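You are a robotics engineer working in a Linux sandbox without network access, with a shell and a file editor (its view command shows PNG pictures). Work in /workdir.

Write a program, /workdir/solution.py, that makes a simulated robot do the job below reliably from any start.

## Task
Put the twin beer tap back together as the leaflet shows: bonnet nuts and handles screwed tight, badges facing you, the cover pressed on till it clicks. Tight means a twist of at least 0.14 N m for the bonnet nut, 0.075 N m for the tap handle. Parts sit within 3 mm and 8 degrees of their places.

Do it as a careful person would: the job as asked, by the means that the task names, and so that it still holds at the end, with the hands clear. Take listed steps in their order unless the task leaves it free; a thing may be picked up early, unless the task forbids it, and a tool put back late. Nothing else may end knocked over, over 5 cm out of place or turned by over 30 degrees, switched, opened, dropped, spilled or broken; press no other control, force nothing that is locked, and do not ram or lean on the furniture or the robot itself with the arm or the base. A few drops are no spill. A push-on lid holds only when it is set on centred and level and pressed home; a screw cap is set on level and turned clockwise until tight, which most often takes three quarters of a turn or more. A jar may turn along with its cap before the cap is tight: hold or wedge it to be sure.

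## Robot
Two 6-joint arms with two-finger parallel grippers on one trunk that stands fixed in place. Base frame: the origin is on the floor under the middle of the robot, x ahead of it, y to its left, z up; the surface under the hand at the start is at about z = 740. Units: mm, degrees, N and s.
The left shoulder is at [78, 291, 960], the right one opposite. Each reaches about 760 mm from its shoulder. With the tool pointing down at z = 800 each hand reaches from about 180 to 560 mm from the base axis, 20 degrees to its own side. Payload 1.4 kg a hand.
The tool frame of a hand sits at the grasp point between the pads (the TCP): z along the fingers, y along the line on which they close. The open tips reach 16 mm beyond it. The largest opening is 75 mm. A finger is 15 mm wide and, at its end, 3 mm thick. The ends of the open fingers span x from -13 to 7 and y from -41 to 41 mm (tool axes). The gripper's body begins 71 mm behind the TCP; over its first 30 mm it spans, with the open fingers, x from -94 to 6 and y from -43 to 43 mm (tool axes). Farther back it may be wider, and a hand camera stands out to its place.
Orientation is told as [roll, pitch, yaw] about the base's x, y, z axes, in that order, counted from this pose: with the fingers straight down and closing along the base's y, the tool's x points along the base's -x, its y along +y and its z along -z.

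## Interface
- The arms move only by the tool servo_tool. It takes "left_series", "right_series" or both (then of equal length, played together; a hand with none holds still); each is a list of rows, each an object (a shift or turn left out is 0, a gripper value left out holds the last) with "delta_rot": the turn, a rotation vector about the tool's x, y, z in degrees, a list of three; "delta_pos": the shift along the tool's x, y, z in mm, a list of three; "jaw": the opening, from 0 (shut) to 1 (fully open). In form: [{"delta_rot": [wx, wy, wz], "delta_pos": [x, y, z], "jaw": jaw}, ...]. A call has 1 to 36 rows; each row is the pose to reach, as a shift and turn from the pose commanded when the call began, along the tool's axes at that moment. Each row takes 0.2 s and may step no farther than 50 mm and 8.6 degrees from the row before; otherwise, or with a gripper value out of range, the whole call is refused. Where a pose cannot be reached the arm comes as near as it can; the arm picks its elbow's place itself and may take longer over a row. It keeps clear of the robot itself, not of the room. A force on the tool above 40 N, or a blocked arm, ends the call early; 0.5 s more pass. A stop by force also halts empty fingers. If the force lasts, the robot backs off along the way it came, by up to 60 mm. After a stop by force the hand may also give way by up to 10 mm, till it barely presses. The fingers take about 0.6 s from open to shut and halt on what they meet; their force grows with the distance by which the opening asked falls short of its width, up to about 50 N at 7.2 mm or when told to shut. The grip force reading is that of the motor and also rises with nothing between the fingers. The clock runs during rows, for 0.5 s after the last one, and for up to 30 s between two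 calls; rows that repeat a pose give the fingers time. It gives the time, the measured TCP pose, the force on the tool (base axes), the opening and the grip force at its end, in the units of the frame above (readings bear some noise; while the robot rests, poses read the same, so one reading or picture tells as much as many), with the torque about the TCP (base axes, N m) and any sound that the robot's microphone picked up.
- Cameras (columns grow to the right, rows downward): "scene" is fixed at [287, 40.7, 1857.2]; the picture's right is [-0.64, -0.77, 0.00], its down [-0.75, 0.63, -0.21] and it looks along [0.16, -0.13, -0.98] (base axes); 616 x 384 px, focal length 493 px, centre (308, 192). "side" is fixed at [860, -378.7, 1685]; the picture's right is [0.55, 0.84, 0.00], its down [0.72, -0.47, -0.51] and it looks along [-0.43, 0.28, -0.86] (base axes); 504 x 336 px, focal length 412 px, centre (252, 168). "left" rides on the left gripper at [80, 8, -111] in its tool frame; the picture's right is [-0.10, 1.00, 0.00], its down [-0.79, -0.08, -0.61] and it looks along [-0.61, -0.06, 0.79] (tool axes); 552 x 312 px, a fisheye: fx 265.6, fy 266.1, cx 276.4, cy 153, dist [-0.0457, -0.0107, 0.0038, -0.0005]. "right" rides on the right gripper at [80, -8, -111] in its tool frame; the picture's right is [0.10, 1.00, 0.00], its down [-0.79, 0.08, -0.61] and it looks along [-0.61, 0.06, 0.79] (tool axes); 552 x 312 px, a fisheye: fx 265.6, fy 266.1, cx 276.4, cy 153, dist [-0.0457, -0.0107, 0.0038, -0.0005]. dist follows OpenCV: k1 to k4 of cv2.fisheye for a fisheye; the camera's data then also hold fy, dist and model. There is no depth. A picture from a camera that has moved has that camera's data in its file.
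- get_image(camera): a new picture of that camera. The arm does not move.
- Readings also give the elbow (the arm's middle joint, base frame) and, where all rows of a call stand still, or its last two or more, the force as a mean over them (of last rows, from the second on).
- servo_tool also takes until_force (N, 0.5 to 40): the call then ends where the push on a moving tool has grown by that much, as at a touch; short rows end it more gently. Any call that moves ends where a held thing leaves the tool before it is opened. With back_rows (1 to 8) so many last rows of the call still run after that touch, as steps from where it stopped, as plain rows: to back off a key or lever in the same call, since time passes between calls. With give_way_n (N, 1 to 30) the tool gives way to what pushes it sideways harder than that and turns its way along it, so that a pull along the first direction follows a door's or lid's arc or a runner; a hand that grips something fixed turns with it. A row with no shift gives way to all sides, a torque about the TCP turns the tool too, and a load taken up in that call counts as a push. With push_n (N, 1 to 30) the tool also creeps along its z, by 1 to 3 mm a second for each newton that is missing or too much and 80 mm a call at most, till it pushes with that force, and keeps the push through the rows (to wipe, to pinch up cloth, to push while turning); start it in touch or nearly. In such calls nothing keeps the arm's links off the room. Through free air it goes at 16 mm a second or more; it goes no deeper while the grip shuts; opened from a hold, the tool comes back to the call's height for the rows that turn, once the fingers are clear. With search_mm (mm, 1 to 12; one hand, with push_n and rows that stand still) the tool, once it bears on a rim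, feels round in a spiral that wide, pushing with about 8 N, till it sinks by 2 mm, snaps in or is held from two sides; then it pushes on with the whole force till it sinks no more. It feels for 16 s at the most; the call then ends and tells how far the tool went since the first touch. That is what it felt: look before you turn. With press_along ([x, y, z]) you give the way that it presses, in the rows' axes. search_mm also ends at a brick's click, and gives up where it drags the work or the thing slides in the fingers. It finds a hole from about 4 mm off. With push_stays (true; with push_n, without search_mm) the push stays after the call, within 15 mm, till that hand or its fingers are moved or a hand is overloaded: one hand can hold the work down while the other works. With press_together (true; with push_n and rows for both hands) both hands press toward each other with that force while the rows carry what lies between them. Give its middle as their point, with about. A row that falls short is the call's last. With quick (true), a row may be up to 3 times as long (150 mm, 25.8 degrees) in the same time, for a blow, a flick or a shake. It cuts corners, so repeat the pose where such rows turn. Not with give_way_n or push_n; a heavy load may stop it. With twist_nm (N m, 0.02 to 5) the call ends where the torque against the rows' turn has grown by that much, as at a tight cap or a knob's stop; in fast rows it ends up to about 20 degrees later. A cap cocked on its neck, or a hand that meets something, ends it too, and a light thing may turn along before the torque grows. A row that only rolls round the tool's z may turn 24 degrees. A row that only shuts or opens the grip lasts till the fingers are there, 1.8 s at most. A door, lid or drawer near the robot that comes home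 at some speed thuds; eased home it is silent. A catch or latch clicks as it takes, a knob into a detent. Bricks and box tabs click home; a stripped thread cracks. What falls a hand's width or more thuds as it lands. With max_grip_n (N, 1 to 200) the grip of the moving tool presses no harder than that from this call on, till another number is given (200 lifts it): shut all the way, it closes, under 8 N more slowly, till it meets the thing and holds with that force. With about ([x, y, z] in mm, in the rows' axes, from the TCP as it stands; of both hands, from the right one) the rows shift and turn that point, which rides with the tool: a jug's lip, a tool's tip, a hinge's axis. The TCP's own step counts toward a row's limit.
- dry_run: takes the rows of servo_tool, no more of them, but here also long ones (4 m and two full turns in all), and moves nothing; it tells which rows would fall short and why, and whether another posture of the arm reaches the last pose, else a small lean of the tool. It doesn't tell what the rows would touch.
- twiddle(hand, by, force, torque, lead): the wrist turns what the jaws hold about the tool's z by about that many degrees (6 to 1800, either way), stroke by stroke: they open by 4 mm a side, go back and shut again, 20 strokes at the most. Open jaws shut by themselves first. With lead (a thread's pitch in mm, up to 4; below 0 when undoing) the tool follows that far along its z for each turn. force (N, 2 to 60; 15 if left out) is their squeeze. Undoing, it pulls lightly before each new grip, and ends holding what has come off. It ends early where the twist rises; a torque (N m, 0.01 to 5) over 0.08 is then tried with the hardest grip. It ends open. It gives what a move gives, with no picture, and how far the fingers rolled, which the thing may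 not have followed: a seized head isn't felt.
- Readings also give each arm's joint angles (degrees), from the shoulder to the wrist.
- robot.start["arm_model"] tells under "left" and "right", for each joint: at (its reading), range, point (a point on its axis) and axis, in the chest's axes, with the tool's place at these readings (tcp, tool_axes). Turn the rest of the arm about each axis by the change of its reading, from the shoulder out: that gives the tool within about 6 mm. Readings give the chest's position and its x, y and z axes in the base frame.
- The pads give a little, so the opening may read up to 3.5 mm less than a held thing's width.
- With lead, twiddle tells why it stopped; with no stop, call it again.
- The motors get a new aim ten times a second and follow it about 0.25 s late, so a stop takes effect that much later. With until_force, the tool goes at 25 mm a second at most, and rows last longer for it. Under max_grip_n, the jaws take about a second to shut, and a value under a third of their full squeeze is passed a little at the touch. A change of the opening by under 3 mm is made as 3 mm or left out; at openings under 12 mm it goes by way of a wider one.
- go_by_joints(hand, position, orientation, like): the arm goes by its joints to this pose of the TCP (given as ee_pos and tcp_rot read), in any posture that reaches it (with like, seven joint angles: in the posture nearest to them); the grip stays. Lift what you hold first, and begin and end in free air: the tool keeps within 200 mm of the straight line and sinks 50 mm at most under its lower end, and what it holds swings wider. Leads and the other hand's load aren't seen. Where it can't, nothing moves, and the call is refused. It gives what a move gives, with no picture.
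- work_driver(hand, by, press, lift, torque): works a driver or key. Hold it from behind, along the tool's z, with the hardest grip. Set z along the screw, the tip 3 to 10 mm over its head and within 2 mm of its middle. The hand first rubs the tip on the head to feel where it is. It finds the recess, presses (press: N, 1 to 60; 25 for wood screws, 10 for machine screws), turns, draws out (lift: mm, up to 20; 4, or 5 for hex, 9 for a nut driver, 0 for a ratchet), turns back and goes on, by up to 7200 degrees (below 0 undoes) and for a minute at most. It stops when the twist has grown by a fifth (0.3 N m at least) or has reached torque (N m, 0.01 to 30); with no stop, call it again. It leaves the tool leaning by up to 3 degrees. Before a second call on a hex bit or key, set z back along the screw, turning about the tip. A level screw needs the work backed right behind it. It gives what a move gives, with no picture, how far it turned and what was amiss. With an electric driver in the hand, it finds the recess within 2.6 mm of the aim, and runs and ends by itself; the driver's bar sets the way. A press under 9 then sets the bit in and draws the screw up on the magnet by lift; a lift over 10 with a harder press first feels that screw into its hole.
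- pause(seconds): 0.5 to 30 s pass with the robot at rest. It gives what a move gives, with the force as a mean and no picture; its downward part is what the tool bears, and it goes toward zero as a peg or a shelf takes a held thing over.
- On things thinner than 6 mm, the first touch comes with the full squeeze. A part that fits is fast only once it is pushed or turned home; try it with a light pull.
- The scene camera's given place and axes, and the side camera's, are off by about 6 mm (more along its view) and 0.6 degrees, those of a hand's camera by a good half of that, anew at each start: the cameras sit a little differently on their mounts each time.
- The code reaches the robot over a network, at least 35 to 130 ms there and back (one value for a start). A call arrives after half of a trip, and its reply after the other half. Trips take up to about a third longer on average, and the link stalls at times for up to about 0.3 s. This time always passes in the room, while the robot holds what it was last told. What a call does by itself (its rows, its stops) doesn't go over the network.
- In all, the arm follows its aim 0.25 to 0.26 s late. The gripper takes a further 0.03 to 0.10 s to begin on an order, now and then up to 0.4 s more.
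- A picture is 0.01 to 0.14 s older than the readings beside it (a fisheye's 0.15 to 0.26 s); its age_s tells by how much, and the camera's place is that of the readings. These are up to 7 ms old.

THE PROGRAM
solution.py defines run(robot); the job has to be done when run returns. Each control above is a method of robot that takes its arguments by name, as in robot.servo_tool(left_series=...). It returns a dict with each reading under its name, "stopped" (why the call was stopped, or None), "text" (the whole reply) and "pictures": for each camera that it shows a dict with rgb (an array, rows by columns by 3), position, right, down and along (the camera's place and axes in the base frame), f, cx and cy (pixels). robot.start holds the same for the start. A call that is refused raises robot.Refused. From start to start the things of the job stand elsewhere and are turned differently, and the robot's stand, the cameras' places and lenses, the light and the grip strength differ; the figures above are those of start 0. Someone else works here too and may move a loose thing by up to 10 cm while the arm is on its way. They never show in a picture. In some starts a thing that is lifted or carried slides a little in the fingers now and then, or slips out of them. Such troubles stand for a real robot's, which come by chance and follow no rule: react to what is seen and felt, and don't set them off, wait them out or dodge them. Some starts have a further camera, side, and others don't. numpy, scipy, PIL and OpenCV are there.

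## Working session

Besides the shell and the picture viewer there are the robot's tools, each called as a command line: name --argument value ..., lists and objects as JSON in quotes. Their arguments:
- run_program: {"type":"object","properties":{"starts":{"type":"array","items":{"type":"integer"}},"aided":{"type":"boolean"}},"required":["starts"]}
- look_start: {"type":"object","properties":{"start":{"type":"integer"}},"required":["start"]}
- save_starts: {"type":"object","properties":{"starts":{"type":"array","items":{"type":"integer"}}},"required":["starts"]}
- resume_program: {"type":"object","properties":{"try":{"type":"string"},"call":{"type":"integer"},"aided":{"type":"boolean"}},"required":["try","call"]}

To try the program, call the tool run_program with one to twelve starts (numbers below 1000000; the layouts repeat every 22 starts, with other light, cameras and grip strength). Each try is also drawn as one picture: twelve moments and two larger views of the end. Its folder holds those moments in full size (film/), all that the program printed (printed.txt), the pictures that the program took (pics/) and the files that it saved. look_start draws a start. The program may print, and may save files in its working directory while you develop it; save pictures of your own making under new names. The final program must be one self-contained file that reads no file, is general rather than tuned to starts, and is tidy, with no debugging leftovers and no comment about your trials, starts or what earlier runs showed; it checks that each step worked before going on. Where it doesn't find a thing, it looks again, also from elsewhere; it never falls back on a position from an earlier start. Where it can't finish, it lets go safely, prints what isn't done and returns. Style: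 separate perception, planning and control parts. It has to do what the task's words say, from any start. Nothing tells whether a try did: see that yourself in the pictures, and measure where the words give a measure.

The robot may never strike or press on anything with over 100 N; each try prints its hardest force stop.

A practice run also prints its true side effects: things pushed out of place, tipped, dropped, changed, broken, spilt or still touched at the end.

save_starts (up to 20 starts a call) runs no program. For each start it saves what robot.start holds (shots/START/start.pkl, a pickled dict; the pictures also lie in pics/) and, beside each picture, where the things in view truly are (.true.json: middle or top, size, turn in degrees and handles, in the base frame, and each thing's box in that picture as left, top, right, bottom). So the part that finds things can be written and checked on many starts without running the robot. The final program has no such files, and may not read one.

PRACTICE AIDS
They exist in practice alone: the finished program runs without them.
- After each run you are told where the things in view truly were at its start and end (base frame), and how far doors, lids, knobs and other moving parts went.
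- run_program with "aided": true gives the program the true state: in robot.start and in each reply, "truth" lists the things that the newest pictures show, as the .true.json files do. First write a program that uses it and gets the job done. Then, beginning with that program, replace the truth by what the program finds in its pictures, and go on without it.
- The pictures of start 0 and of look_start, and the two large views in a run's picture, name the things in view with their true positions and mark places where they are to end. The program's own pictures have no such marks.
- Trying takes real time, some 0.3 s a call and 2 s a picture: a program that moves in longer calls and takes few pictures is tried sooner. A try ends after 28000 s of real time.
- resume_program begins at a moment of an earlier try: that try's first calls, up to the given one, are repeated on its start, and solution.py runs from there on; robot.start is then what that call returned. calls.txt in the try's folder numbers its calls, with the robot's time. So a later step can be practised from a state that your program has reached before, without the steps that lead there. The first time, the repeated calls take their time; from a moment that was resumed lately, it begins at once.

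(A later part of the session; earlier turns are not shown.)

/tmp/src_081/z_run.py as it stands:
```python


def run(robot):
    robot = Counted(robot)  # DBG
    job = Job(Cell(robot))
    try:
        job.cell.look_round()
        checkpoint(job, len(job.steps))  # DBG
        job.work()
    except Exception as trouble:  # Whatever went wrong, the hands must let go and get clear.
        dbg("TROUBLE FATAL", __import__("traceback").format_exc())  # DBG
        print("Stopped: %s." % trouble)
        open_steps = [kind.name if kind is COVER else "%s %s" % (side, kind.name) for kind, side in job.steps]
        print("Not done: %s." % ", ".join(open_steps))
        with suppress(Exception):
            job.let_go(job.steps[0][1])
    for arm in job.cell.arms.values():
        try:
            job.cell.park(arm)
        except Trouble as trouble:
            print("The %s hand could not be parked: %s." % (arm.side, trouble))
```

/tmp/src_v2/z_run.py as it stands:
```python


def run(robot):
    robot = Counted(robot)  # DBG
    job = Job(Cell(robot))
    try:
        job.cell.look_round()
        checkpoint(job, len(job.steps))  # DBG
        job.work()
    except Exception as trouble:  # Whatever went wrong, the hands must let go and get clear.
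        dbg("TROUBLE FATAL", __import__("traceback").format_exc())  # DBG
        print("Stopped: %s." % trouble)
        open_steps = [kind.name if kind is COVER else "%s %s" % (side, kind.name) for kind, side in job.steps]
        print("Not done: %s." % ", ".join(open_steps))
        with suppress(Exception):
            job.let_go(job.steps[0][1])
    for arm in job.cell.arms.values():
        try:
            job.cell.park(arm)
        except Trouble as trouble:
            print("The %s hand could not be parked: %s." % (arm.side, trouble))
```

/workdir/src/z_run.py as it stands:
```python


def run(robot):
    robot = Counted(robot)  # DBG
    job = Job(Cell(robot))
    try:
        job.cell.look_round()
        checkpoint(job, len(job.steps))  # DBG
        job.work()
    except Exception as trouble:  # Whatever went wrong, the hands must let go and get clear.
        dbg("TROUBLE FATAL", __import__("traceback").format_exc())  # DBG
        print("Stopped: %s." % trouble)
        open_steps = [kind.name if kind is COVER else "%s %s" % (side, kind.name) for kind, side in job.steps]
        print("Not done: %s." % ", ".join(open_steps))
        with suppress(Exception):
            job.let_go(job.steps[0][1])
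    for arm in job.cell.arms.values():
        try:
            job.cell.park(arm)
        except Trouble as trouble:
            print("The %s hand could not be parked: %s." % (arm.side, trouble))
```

View /workdir/v/a.png

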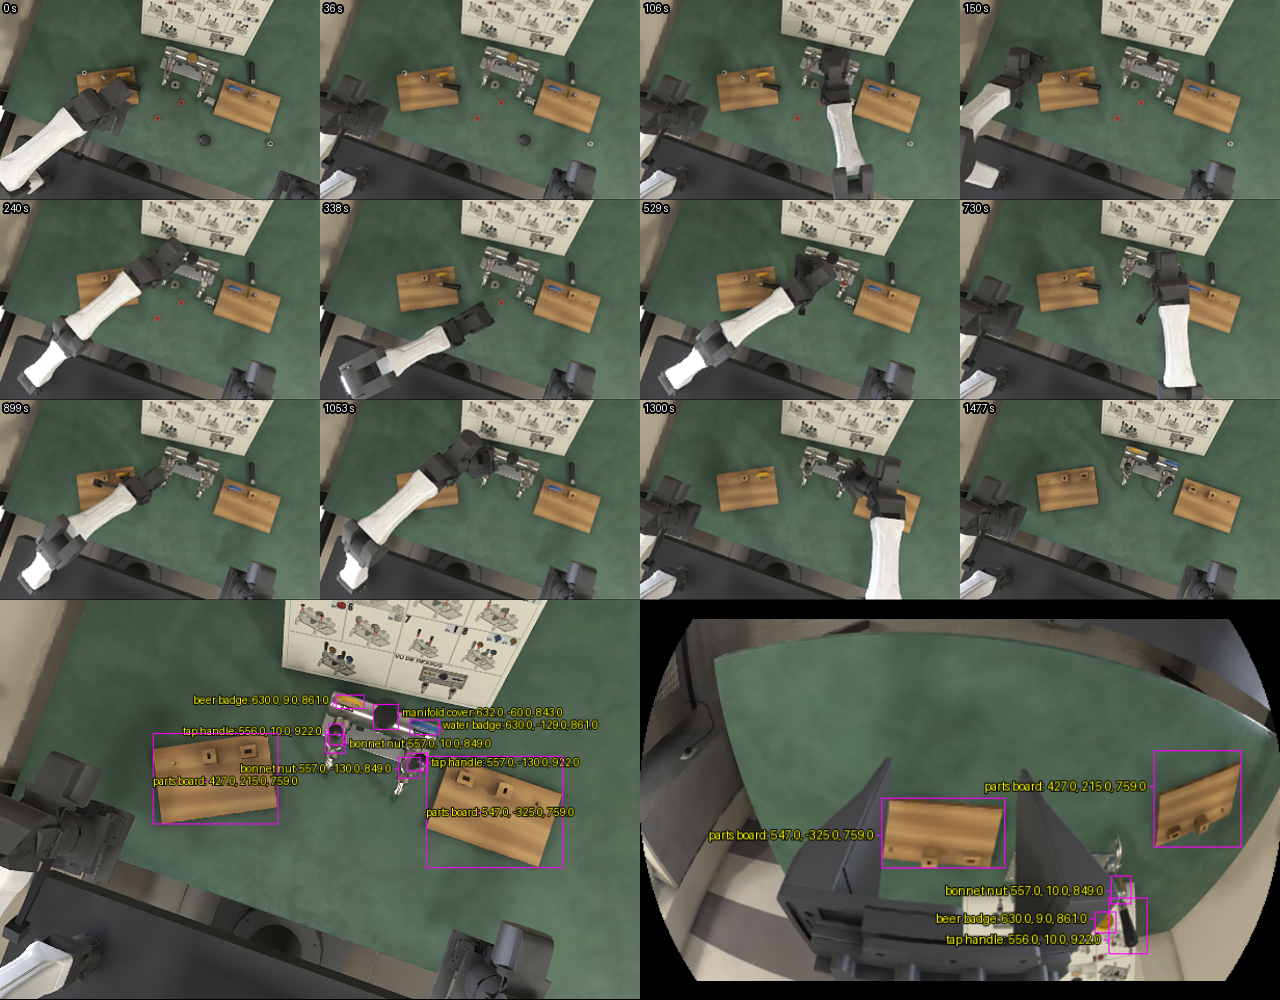

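run_program --starts '[164,165,166,167,168,169,170,171]'

```text
start 164: the program ran to its end; ended at 1579 s after 913 calls; force stops 0; side effects: none; picture: runs/113_start164/film.png
truly, at the start (base frame, mm): seat ring middle [511.0, 61.0, 749.0], turned 62.0 degrees; ball lever middle [626.0, 319.0, 788.0], turned -76.0 degrees; friction ring middle [413.0, 117.0, 744.0], turned 10.0 degrees; beer badge middle [644.0, 246.0, 783.0], turned -76.0 degrees; seat ring middle [459.0, 12.0, 746.0], turned -42.0 degrees; ball lever middle [440.0, -208.0, 788.0], turned -101.0 degrees; friction ring middle [680.0, -336.0, 744.0], turned -27.0 degrees; water badge middle [454.0, -134.0, 783.0], turned -101.0 degrees; bonnet nut middle [320.0, 362.0, 757.0], turned 176.0 degrees; tap handle middle [565.0, 324.0, 761.0], turned 149.0 degrees; bonnet nut middle [518.0, -439.0, 757.0], turned 35.0 degrees; tap handle middle [423.0, -35.0, 751.0], turned -108.0 degrees; manifold cover middle [282.0, 79.0, 747.0], turned -115.0 degrees; parts board middle [401.0, -200.0, 759.0], turned -101.0 degrees; parts board middle [587.0, 309.0, 759.0], turned -76.0 degrees
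truly, at the end (base frame, mm): ball lever middle [507.0, 110.0, 855.0], turned -92.0 degrees; beer badge middle [581.0, 109.0, 861.0], turned -88.0 degrees; ball lever middle [506.0, -31.0, 855.0], turned -91.0 degrees; friction ring middle [506.0, -30.0, 858.0], turned 7.0 degrees; water badge middle [583.0, -30.0, 861.0], turned -90.0 degrees; bonnet nut middle [507.0, 110.0, 849.0], turned 108.0 degrees; tap handle middle [507.0, 110.0, 922.0], turned -176.0 degrees; bonnet nut middle [507.0, -30.0, 849.0], turned 75.0 degrees; tap handle middle [506.0, -31.0, 922.0], turned -41.0 degrees; manifold cover middle [582.0, 40.0, 843.0], turned -75.0 degrees; parts board middle [401.0, -200.0, 759.0], turned -101.0 degrees; parts board middle [587.0, 309.0, 759.0], turned -76.0 degrees

start 165: the program ran to its end; ended at 1357 s after 774 calls; force stops 0; side effects: none; picture: runs/113_start165/film.png
truly, at the start (base frame, mm): seat ring middle [284.0, 123.0, 746.0], turned 57.0 degrees; ball lever middle [520.0, 223.0, 788.0], turned -113.0 degrees; friction ring middle [481.0, -63.0, 750.0], turned -75.0 degrees; beer badge middle [490.0, 155.0, 783.0], turned -113.0 degrees; seat ring middle [432.0, -215.0, 756.0], turned 17.0 degrees; ball lever middle [498.0, -331.0, 788.0], turned -92.0 degrees; friction ring middle [350.0, -133.0, 744.0], turned -11.0 degrees; water badge middle [501.0, -256.0, 783.0], turned -92.0 degrees; bonnet nut middle [578.0, 62.0, 761.0], turned -40.0 degrees; tap handle middle [450.0, 287.0, 760.0], turned 164.0 degrees; bonnet nut middle [224.0, -95.0, 757.0], turned 89.0 degrees; tap handle middle [314.0, -381.0, 751.0], turned -178.0 degrees; manifold cover middle [367.0, -37.0, 747.0], turned 62.0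 degrees; parts board middle [483.0, 239.0, 759.0], turned -113.0 degrees; parts board middle [458.0, -329.0, 759.0], turned -92.0 degrees
truly, at the end (base frame, mm): ball lever middle [457.0, 10.0, 855.0], turned -91.0 degrees; friction ring middle [457.0, 9.0, 858.0], turned -41.0 degrees; beer badge middle [532.0, 10.0, 861.0], turned -89.0 degrees; seat ring middle [457.0, -130.0, 839.0], turned 59.0 degrees; ball lever middle [457.0, -130.0, 855.0], turned -92.0 degrees; friction ring middle [456.0, -131.0, 858.0], turned -36.0 degrees; water badge middle [532.0, -130.0, 861.0], turned -91.0 degrees; bonnet nut middle [457.0, 10.0, 849.0], turned -36.0 degrees; tap handle middle [457.0, 10.0, 922.0], turned 153.0 degrees; bonnet nut middle [457.0, -130.0, 849.0], turned 95.0 degrees; tap handle middle [457.0, -130.0, 922.0], turned -153.0 degrees; manifold cover middle [532.0, -60.0, 843.0], turned 52.0 degrees; parts board middle [458.0, -329.0, 759.0], turned -92.0 degrees; parts board middle [483.0, 239.0, 759.0], turned -113.0 degrees

start 166: the program ran to its end; ended at 1482 s after 833 calls; force stops 0; side effects: none; picture: runs/113_start166/film.png
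truly, at the start (base frame, mm): seat ring middle [691.0, 63.0, 746.0], turned -140.0 degrees; ball lever middle [495.0, 139.0, 788.0], turned -81.0 degrees; friction ring middle [413.0, -58.0, 744.0], turned -104.0 degrees; beer badge middle [506.0, 65.0, 783.0], turned -81.0 degrees; seat ring middle [428.0, -544.0, 749.0], turned -180.0 degrees; ball lever middle [526.0, -403.0, 788.0], turned -86.0 degrees; friction ring middle [398.0, -257.0, 744.0], turned 126.0 degrees; water badge middle [522.0, -329.0, 783.0], turned -86.0 degrees; bonnet nut middle [607.0, 162.0, 757.0], turned -152.0 degrees; tap handle middle [408.0, 315.0, 751.0], turned -92.0 degrees; bonnet nut middle [650.0, -355.0, 757.0], turned -103.0 degrees; tap handle middle [621.0, -471.0, 751.0], turned -168.0 degrees; manifold cover middle [292.0, -425.0, 747.0], turned 84.0 degrees; parts board middle [487.0, -406.0, 759.0], turned -86.0 degrees; parts board middle [455.0, 133.0, 759.0], turned -81.0 degrees
truly, at the end (base frame, mm): seat ring middle [507.0, -90.0, 839.0], turned -149.0 degrees; ball lever middle [507.0, -90.0, 855.0], turned -91.0 degrees; friction ring middle [506.0, -90.0, 858.0], turned -123.0 degrees; beer badge middle [582.0, -90.0, 861.0], turned -90.0 degrees; seat ring middle [507.0, -231.0, 839.0], turned 150.0 degrees; ball lever middle [506.0, -231.0, 855.0], turned -91.0 degrees; friction ring middle [507.0, -231.0, 858.0], turned 117.0 degrees; water badge middle [582.0, -231.0, 861.0], turned -91.0 degrees; bonnet nut middle [507.0, -90.0, 849.0], turned -150.0 degrees; tap handle middle [507.0, -90.0, 922.0], turned -169.0 degrees; bonnet nut middle [507.0, -230.0, 849.0], turned -167.0 degrees; tap handle middle [506.0, -231.0, 922.0], turned -159.0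 degrees; manifold cover middle [582.0, -160.0, 843.0], turned 175.0 degrees; parts board middle [455.0, 133.0, 759.0], turned -81.0 degrees; parts board middle [486.0, -406.0, 759.0], turned -86.0 degrees

start 167: the program ran to its end; ended at 1356 s after 787 calls; force stops 0; side effects: none; picture: runs/113_start167/film.png
truly, at the start (base frame, mm): seat ring middle [482.0, -32.0, 746.0], turned 126.0 degrees; ball lever middle [544.0, 125.0, 788.0], turned -113.0 degrees; friction ring middle [351.0, -187.0, 744.0], turned 137.0 degrees; beer badge middle [514.0, 56.0, 783.0], turned -113.0 degrees; seat ring middle [437.0, -134.0, 746.0], turned 143.0 degrees; ball lever middle [537.0, -425.0, 788.0], turned -90.0 degrees; friction ring middle [437.0, -354.0, 754.0], turned 66.0 degrees; water badge middle [537.0, -350.0, 783.0], turned -90.0 degrees; bonnet nut middle [362.0, 87.0, 756.0], turned 65.0 degrees; tap handle middle [575.0, 69.0, 758.0], turned -69.0 degrees; bonnet nut middle [610.0, -527.0, 757.0], turned 54.0 degrees; tap handle middle [309.0, -219.0, 751.0], turned 69.0 degrees; manifold cover middle [333.0, -315.0, 747.0], turned 33.0 degrees; parts board middle [497.0, -425.0, 759.0], turned -90.0 degrees; parts board middle [507.0, 140.0, 759.0], turned -113.0 degrees
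truly, at the end (base frame, mm): ball lever middle [506.0, -91.0, 855.0], turned -90.0 degrees; friction ring middle [506.0, -91.0, 858.0], turned 111.0 degrees; beer badge middle [582.0, -90.0, 861.0], turned -89.0 degrees; seat ring middle [507.0, -230.0, 839.0], turned 123.0 degrees; ball lever middle [506.0, -230.0, 855.0], turned -91.0 degrees; friction ring middle [507.0, -231.0, 858.0], turned 80.0 degrees; water badge middle [582.0, -230.0, 861.0], turned -90.0 degrees; bonnet nut middle [507.0, -90.0, 849.0], turned 6.0 degrees; tap handle middle [506.0, -91.0, 922.0], turned -149.0 degrees; bonnet nut middle [507.0, -230.0, 849.0], turned 74.0 degrees; tap handle middle [506.0, -230.0, 922.0], turned -100.0 degrees; manifold cover middle [582.0, -160.0, 843.0], turned 2.0 degrees; parts board middle [497.0, -425.0, 759.0], turned -90.0 degrees; parts board middle [507.0, 140.0, 759.0], turned -113.0 degrees

start 168: the program ran to its end; ended at 1267 s after 697 calls; force stops 0; side effects: none; picture: runs/113_start168/film.png
truly, at the start (base frame, mm): seat ring middle [431.0, 256.0, 750.0], turned -150.0 degrees; ball lever middle [466.0, 127.0, 788.0], turned -96.0 degrees; friction ring middle [545.0, 161.0, 744.0], turned -12.0 degrees; beer badge middle [458.0, 53.0, 783.0], turned -96.0 degrees; seat ring middle [320.0, -161.0, 746.0], turned 142.0 degrees; ball lever middle [487.0, -425.0, 788.0], turned -90.0 degrees; friction ring middle [550.0, -350.0, 744.0], turned 7.0 degrees; water badge middle [487.0, -350.0, 783.0], turned -90.0 degrees; bonnet nut middle [404.0, 292.0, 757.0], turned 10.0 degrees; tap handle middle [297.0, -1.0, 751.0], turned -10.0 degrees; bonnet nut middle [316.0, -259.0, 757.0], turned -87.0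 degrees; tap handle middle [377.0, -507.0, 760.0], turned 82.0 degrees; manifold cover middle [231.0, -374.0, 747.0], turned 6.0 degrees; parts board middle [426.0, 132.0, 759.0], turned -96.0 degrees; parts board middle [447.0, -425.0, 759.0], turned -90.0 degrees
truly, at the end (base frame, mm): ball lever middle [457.0, -90.0, 855.0], turned -92.0 degrees; beer badge middle [530.0, -90.0, 861.0], turned -90.0 degrees; seat ring middle [457.0, -230.0, 839.0], turned 149.0 degrees; ball lever middle [458.0, -231.0, 855.0], turned -91.0 degrees; friction ring middle [458.0, -230.0, 858.0], turned 101.0 degrees; water badge middle [532.0, -230.0, 861.0], turned -91.0 degrees; bonnet nut middle [457.0, -90.0, 849.0], turned 169.0 degrees; tap handle middle [457.0, -90.0, 922.0], turned -136.0 degrees; bonnet nut middle [457.0, -230.0, 849.0], turned 172.0 degrees; tap handle middle [458.0, -231.0, 922.0], turned 160.0 degrees; manifold cover middle [532.0, -160.0, 843.0], turned -164.0 degrees; parts board middle [447.0, -425.0, 759.0], turned -90.0 degrees; parts board middle [426.0, 132.0, 759.0], turned -96.0 degrees

start 169: the program ran to its end; ended at 1534 s after 869 calls; force stops 0; side effects: none; picture: runs/113_start169/film.png
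truly, at the start (base frame, mm): seat ring middle [434.0, 162.0, 746.0], turned 79.0 degrees; ball lever middle [537.0, 305.0, 788.0], turned -90.0 degrees; friction ring middle [499.0, 41.0, 744.0], turned 21.0 degrees; beer badge middle [537.0, 230.0, 783.0], turned -90.0 degrees; seat ring middle [330.0, -381.0, 746.0], turned 20.0 degrees; ball lever middle [620.0, -244.0, 788.0], turned -72.0 degrees; friction ring middle [555.0, -161.0, 754.0], turned 125.0 degrees; water badge middle [596.0, -173.0, 783.0], turned -72.0 degrees; bonnet nut middle [333.0, 343.0, 757.0], turned -1.0 degrees; tap handle middle [542.0, 175.0, 750.0], turned 84.0 degrees; bonnet nut middle [314.0, -101.0, 757.0], turned -14.0 degrees; tap handle middle [575.0, -212.0, 761.0], turned 6.0 degrees; manifold cover middle [412.0, 54.0, 747.0], turned -57.0 degrees; parts board middle [497.0, 305.0, 759.0], turned -90.0 degrees; parts board middle [582.0, -257.0, 759.0], turned -72.0 degrees
truly, at the end (base frame, mm): beer badge middle [583.0, 110.0, 861.0], turned -90.0 degrees; water badge middle [581.0, -30.0, 861.0], turned -92.0 degrees; bonnet nut middle [507.0, 110.0, 849.0], turned -62.0 degrees; tap handle middle [506.0, 111.0, 922.0], turned 113.0 degrees; bonnet nut middle [507.0, -30.0, 849.0], turned -45.0 degrees; tap handle middle [506.0, -31.0, 922.0], turned -48.0 degrees; manifold cover middle [582.0, 40.0, 843.0], turned -58.0 degrees; parts board middle [495.0, 320.0, 759.0], turned -92.0 degrees; parts board middle [582.0, -257.0, 759.0], turned -72.0 degrees

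start 170: the program ran to its end; ended at 1393 s after 762 calls; force stops 0; side effects: none; picture: runs/113_start170/film.png
truly, at the start (base frame, mm): seat ring middle [485.0, 421.0, 746.0], turned -161.0 degrees; ball lever middle [481.0, 229.0, 788.0], turned -80.0 degrees; friction ring middle [330.0, -59.0, 744.0], turned -147.0 degrees; beer badge middle [494.0, 155.0, 783.0], turned -80.0 degrees; seat ring middle [700.0, -410.0, 746.0], turned 56.0 degrees; ball lever middle [593.0, -298.0, 788.0], turned -76.0 degrees; friction ring middle [314.0, -376.0, 744.0], turned 59.0 degrees; water badge middle [574.0, -226.0, 783.0], turned -76.0 degrees; bonnet nut middle [435.0, 59.0, 757.0], turned -164.0 degrees; tap handle middle [421.0, 290.0, 761.0], turned -103.0 degrees; bonnet nut middle [411.0, -266.0, 757.0], turned 52.0 degrees; tap handle middle [646.0, -394.0, 760.0], turned 176.0 degrees; manifold cover middle [276.0, 12.0, 747.0], turned 40.0 degrees; parts board middle [441.0, 222.0, 759.0], turned -80.0 degrees; parts board middle [554.0, -308.0, 759.0], turned -76.0 degrees
truly, at the end (base frame, mm): ball lever middle [456.0, 9.0, 855.0], turned -90.0 degrees; beer badge middle [533.0, 9.0, 861.0], turned -90.0 degrees; seat ring middle [457.0, -130.0, 839.0], turned 121.0 degrees; ball lever middle [457.0, -130.0, 855.0], turned -91.0 degrees; friction ring middle [457.0, -130.0, 858.0], turned 138.0 degrees; water badge middle [532.0, -130.0, 861.0], turned -90.0 degrees; bonnet nut middle [457.0, 10.0, 849.0], turned -164.0 degrees; tap handle middle [456.0, 9.0, 922.0], turned 101.0 degrees; bonnet nut middle [457.0, -130.0, 849.0], turned 80.0 degrees; tap handle middle [457.0, -130.0, 922.0], turned -140.0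 degrees; manifold cover middle [532.0, -60.0, 843.0], turned -10.0 degrees; parts board middle [441.0, 222.0, 759.0], turned -80.0 degrees; parts board middle [554.0, -308.0, 759.0], turned -76.0 degrees

start 171: the program ran to its end; ended at 1699 s after 980 calls; force stops 0; side effects: none; picture: runs/113_start171/film.png
truly, at the start (base frame, mm): seat ring middle [464.0, -22.0, 746.0], turned -114.0 degrees; ball lever middle [488.0, 296.0, 788.0], turned -69.0 degrees; friction ring middle [434.0, -68.0, 744.0], turned -23.0 degrees; beer badge middle [515.0, 226.0, 783.0], turned -69.0 degrees; seat ring middle [548.0, 99.0, 752.0], turned 27.0 degrees; ball lever middle [535.0, -318.0, 788.0], turned -88.0 degrees; friction ring middle [543.0, -161.0, 744.0], turned 154.0 degrees; water badge middle [532.0, -243.0, 783.0], turned -88.0 degrees; bonnet nut middle [367.0, 176.0, 757.0], turned 100.0 degrees; tap handle middle [624.0, 202.0, 751.0], turned -23.0 degrees; bonnet nut middle [504.0, -428.0, 767.0], turned -10.0 degrees; tap handle middle [475.0, -292.0, 761.0], turned 63.0 degrees; manifold cover middle [367.0, -46.0, 747.0], turned -139.0 degrees; parts board middle [450.0, 281.0, 759.0], turned -69.0 degrees; parts board middle [495.0, -319.0, 759.0], turned -88.0 degrees
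truly, at the end (base frame, mm): ball lever middle [506.0, 60.0, 855.0], turned -92.0 degrees; beer badge middle [582.0, 60.0, 861.0], turned -90.0 degrees; ball lever middle [507.0, -81.0, 855.0], turned -91.0 degrees; water badge middle [582.0, -81.0, 861.0], turned -90.0 degrees; bonnet nut middle [507.0, 60.0, 849.0], turned -170.0 degrees; tap handle middle [506.0, 60.0, 922.0], turned -53.0 degrees; bonnet nut middle [507.0, -80.0, 849.0], turned 30.0 degrees; tap handle middle [507.0, -81.0, 922.0], turned -169.0 degrees; manifold cover middle [582.0, -10.0, 843.0], turned -149.0 degrees; parts board middle [450.0, 281.0, 759.0], turned -69.0 degrees; parts board middle [495.0, -319.0, 759.0], turned -87.0 degrees
```

```bash
cd /workdir; for d in runs/113_*; do echo $d: $(cat $d/printed.txt | cut -c1-200); done; cmp solution.py dev/final_v4.py && echo same; for d in runs/112_* runs/113_*; do cmp -s $d/solution.py solution.py || echo differs $d; done; rm -f v/a.png v/b.png; cp runs/113_start169/film.png v/a.png; cp runs/113_start171/film.png v/b.png; ls runs/113_start169 runs/113_start169/film; head -5 runs/113_start169/calls.txt
```

```text
runs/113_start164:
runs/113_start165:
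runs/113_start166:
runs/113_start167:
runs/113_start168:
runs/113_start169:
runs/113_start170:
runs/113_start171:
same
runs/113_start169:
calls.txt
film
film.png
pics
printed.txt
solution.py

runs/113_start169/film:
00_0s.png
01_51s.png
02_110s.png
03_152s.png
04_240s.png
05_384s.png
06_591s.png
07_771s.png
08_922s.png
09_1025s.png
10_1264s.png
11_1534s.png
1 0.1 s get_image
2 0.1 s get_image
3 2.1 s servo_tool
4 3.7 s servo_tool
5 3.8 s get_image
```

View /workdir/v/a.png

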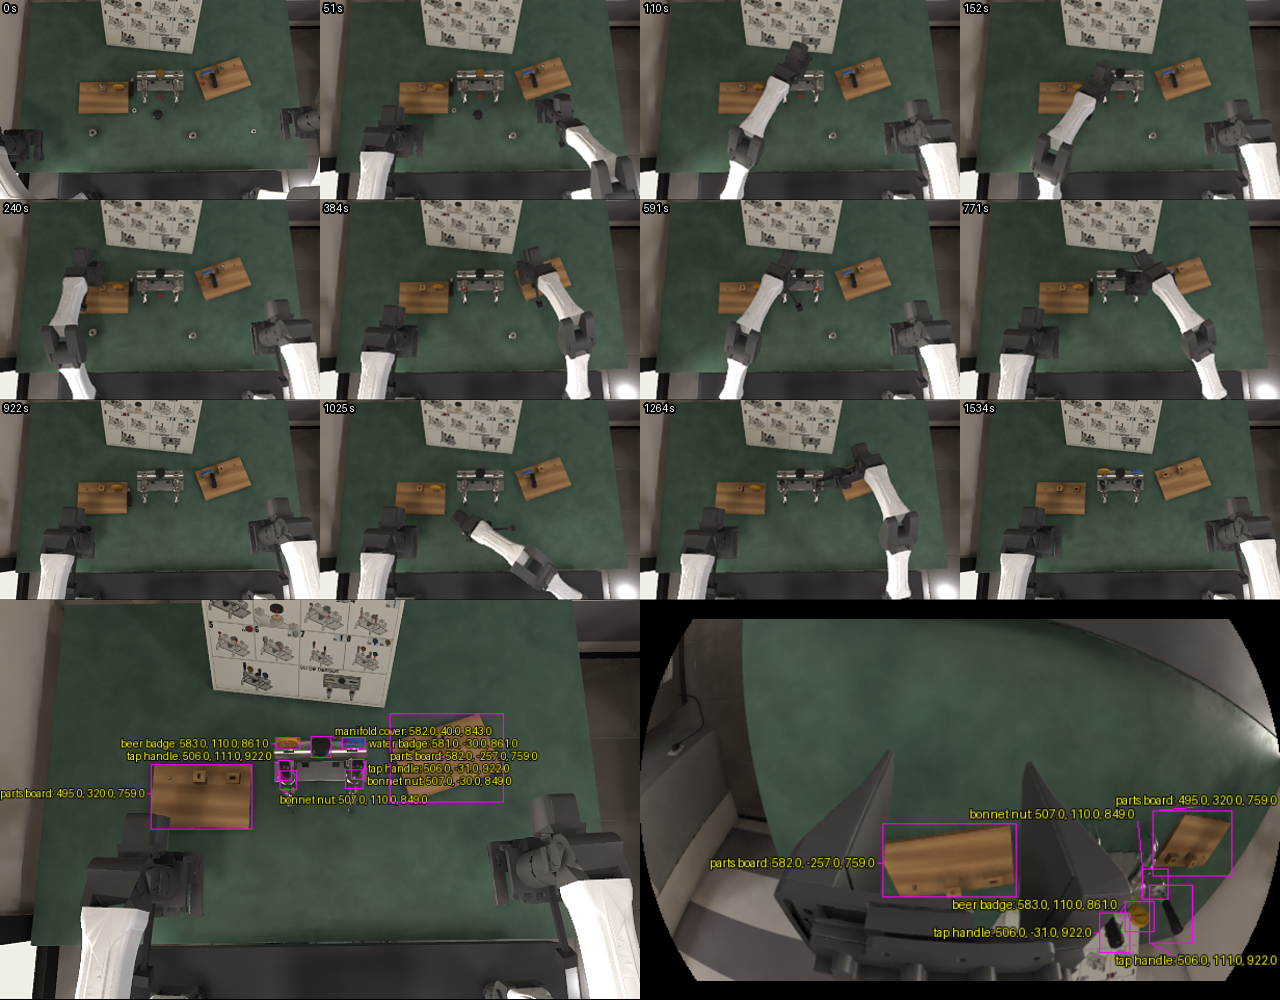

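View /workdir/v/b.png

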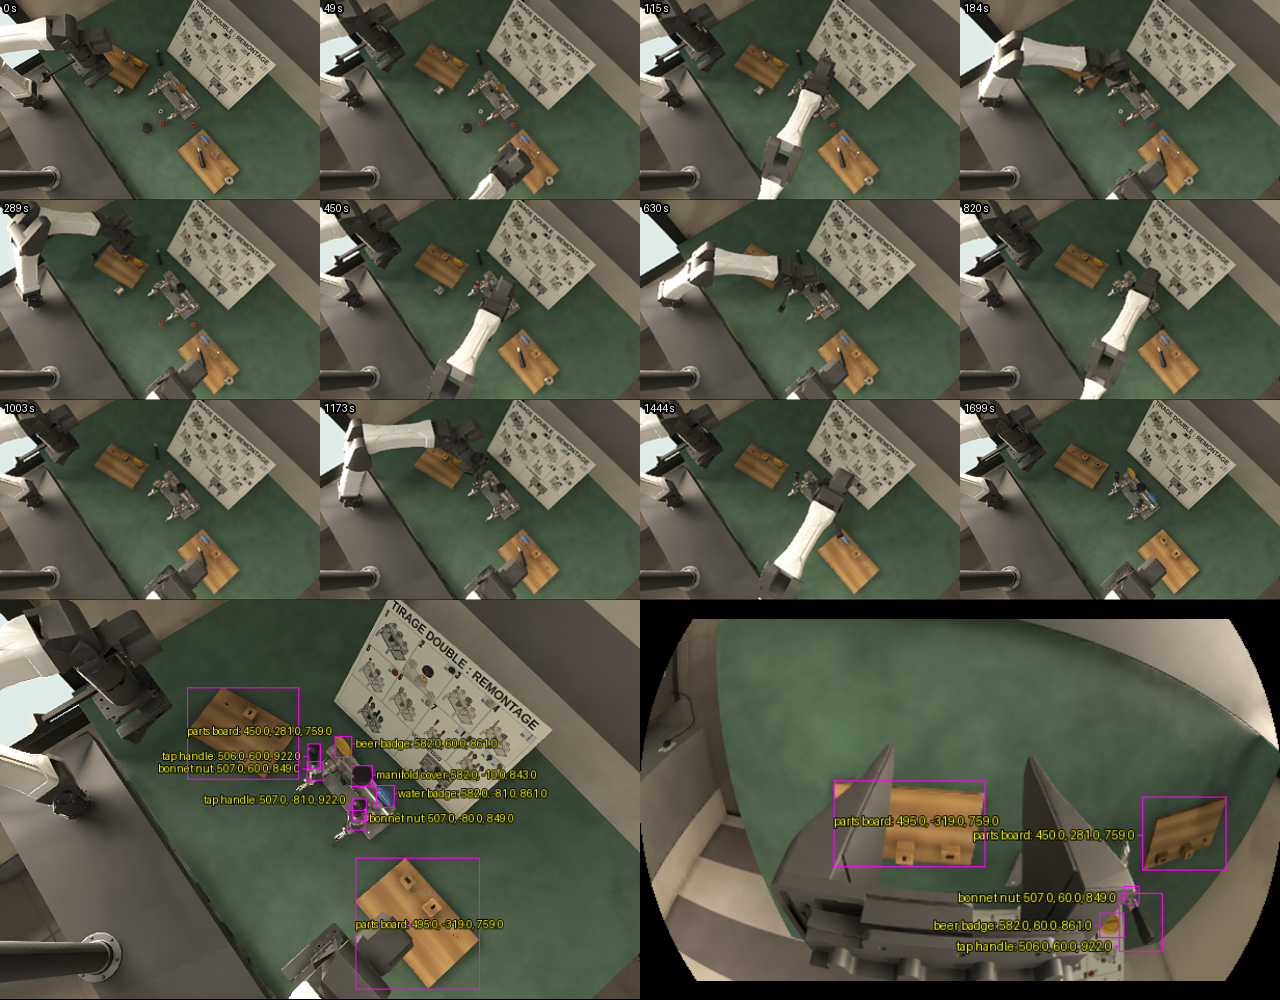

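```bash
cd /workdir; cat src/s_fasten.py src/z_run.py | grep -v "# DBG"; grep -n "open(\|import \|pickle\|truth\|aided\|start [0-9]\|print(" solution.py
```

```text
# ----------------------------------------------------------------------------
# Control: pressing and screwing
# ----------------------------------------------------------------------------

class Fastening:
    """A hand that comes from above to a part which already sits on the tap."""

    def __init__(self, cell, kind, side):
        self.cell, self.survey, self.kind, self.side = cell, cell.survey, kind, side
        self.arm = self.R = self.pinch = self.grip_height = self.sweep = None

    @property
    def seat(self):
        return self.survey.pose("tap") @ seat_of(self.kind, self.side)

    def tool(self, height, turn=0.0):
        """The tool's pose at a part that is this high over its seat."""
        return Pose(self.seat((0, 0, self.grip_height + height)), rz(turn) @ self.R) @ Pose(-self.pinch)

    def look(self):
        picture = self.cell.picture(self.arm.side)
        picture.fits = self.survey.improve(picture, self.survey.known + ["part"], self.cell.clutter())

    def look_again(self):
        """Looks at a part that may have sunk since the last look."""
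        self.survey.loosen("part", [0.3, 0.3, 1.5, 1, 1, 1])
        self.look()

    def come(self, grip_height, pinch, opening, sweeps):
        """Chooses the hand, its pose and the width of its strokes, and brings it to just above the part."""
        cell, survey = self.cell, self.survey
        self.grip_height, self.pinch = grip_height, pinch
        room, place = cell.room_to_plan(), self.seat((0, 0, grip_height))
        options = [(cost + 0.4 * rank, tool, arm, sweep) for rank, sweep in enumerate(sweeps) for arm in cell.usable
                   for cost, tool in [Reach(survey, arm.side, room).from_above(place, pinch, opening, sweep)]]
        cost, tool, self.arm, self.sweep = min(options, key=first)
        if cost == np.inf:
            raise Hopeless("no hand can come to the %s from above" % self.kind.name)
        self.R = tool.R
        cell.park(cell.other(self.arm))
        cell.setbacks.append((self.arm.side, tool))
        room = Room(survey.solids() + cell.clutter() + self.kind.shape.at(survey.pose("part")), cell.other(self.arm).body())
        self.arm.travel(self.arm.joints_for(self.tool(45, self.sweep / 2)), room, opening)
        for height in (40, 15):
            self.arm.move(self.tool(height, self.sweep / 2))
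            self.look()

    def press(self):
        """Presses on the part with shut fingertips till it clicks. One that clicked as it was set on is pressed once."""
        self.come(self.kind.height, np.array([1.0, 0.0, FINGER_TIP]), 0, [0])
        arm = self.arm
        for spot in (np.zeros(3), *(9 * circle(3))):
            arm.move(self.tool(7).shifted(spot), within=1.2)
            arm.glide(self.tool(0).shifted(spot), step=2)
            top, clicks = self.seat((0, 0, self.grip_height)) + spot, arm.clicks
            for force in (4, 8, 12, 16, 20, 24, 28, 32):
                aim = arm.aim_for(self.tool(0).shifted(spot), -force * UP, top)
                if arm.send([arm.aim.toward(aim, share) for share in (0.4, 0.8, 1.0)]) or arm.clicks > clicks:
                    break
            arm.glide(self.tool(0).shifted(spot), step=6)
            arm.glide(self.tool(20).shifted(spot))
            self.survey.strained(arm.side, 1)
            if arm.clicks or self.cell.other(arm).clicks:
                return
        self.look_again()
        if self.survey.pose("part").p[2] > self.seat.p[2]:
            raise Trouble("the %s did not click" % self.kind.name)

    def arc(self, start, end, height, sink=0.0):
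        shares = np.linspace(0, 1, math.ceil(abs(end - start) / 7) + 1)
        return [self.arm.aim_for(self.tool(height - sink * share, start + share * (end - start))) for share in shares]

    @property
    def turn(self):
        """How far the tool stands turned from the middle of its stroke."""
        return turn_of(self.arm.pose.R @ self.R.T)[2]

    def screw(self):
        """Turns the part clockwise, stroke by stroke, till it resists with well over the twist that is asked."""
        grip_height, width, force = (21, 33.0, 30) if self.kind is NUT else (70, 22.5, 24)
        opening = width + 12
        self.come(grip_height, DEEP_PINCH, opening, (120, 90, 60, 36))
        arm, half = self.arm, self.sweep / 2
        turned, running, tight = 0.0, [], False
        arm.move(self.tool(THREAD_LENGTH, half), within=1.5)
        while not tight and turned < 2200:
            height = max(0.0, THREAD_LENGTH - THREAD_PITCH * turned / 360)
            arm.grip(0, force)
            if abs(arm.width - width) > 3:
                break
            stopped = arm.send(self.arc(half, -half, height, 1.5), twist_nm=0.2)
            turned += half - self.turn
            usual = np.median(running) if len(running) > 2 else 0.08
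            running.append(arm.torque[2])
            if stopped or arm.torque[2] > usual + 0.12:
                checks = 1 if turned > 0.85 * 360 * THREAD_LENGTH / THREAD_PITCH else 2
                tight = all(self.resists(height, opening, force, usual + 0.15) for _ in range(checks))
            self.go_back(half, height, opening)
            if len(running) % 3 == 0:
                self.look_again()
        arm.withdraw(self.tool(0, half), 45 * UP)
        if not tight:
            raise Trouble("the %s did not come tight" % self.kind.name)

    def go_back(self, end, height, opening):
        start = self.turn
        self.arm.grip(opening)
        self.arm.send(self.arc(start, end, height))

    def resists(self, height, opening, force, torque):
        """Takes a new grip and turns in short steps; tells whether the part held against this torque."""
        arm, half = self.arm, self.sweep / 2
        self.go_back(half, height, opening)
        arm.grip(0, force)
        felt = []
        for start in np.arange(half, max(-half, half - 54), -9.0):
            arm.send(self.arc(start, start - 9, height))
            felt.append(arm.torque[2])
            if len(felt) > 2 and min(felt[-2:]) > torque:
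                break
        if max(felt) > torque and self.kind is HANDLE:
            arm.send(self.arc(self.turn, self.turn + LEVER_PLAY, height))
        return max(felt) > torque


def run(robot):
    job = Job(Cell(robot))
    try:
        job.cell.look_round()
        job.work()
    except Exception as trouble:  # Whatever went wrong, the hands must let go and get clear.
        print("Stopped: %s." % trouble)
        open_steps = [kind.name if kind is COVER else "%s %s" % (side, kind.name) for kind, side in job.steps]
        print("Not done: %s." % ", ".join(open_steps))
        with suppress(Exception):
            job.let_go(job.steps[0][1])
    for arm in job.cell.arms.values():
        try:
            job.cell.park(arm)
        except Trouble as trouble:
            print("The %s hand could not be parked: %s." % (arm.side, trouble))
13:import itertools
14:import math
15:from contextlib import suppress
16:from copy import copy
17:from functools import cached_property, lru_cache
19:import cv2
20:import numpy as np
21:from scipy.sparse.csgraph import dijkstra
22:from scipy.spatial import ConvexHull
23:from scipy.spatial.transform import Rotation
3034:        print("Stopped: %s." % trouble)
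3036:        print("Not done: %s." % ", ".join(open_steps))
3043:            print("The %s hand could not be parked: %s." % (arm.side, trouble))
```

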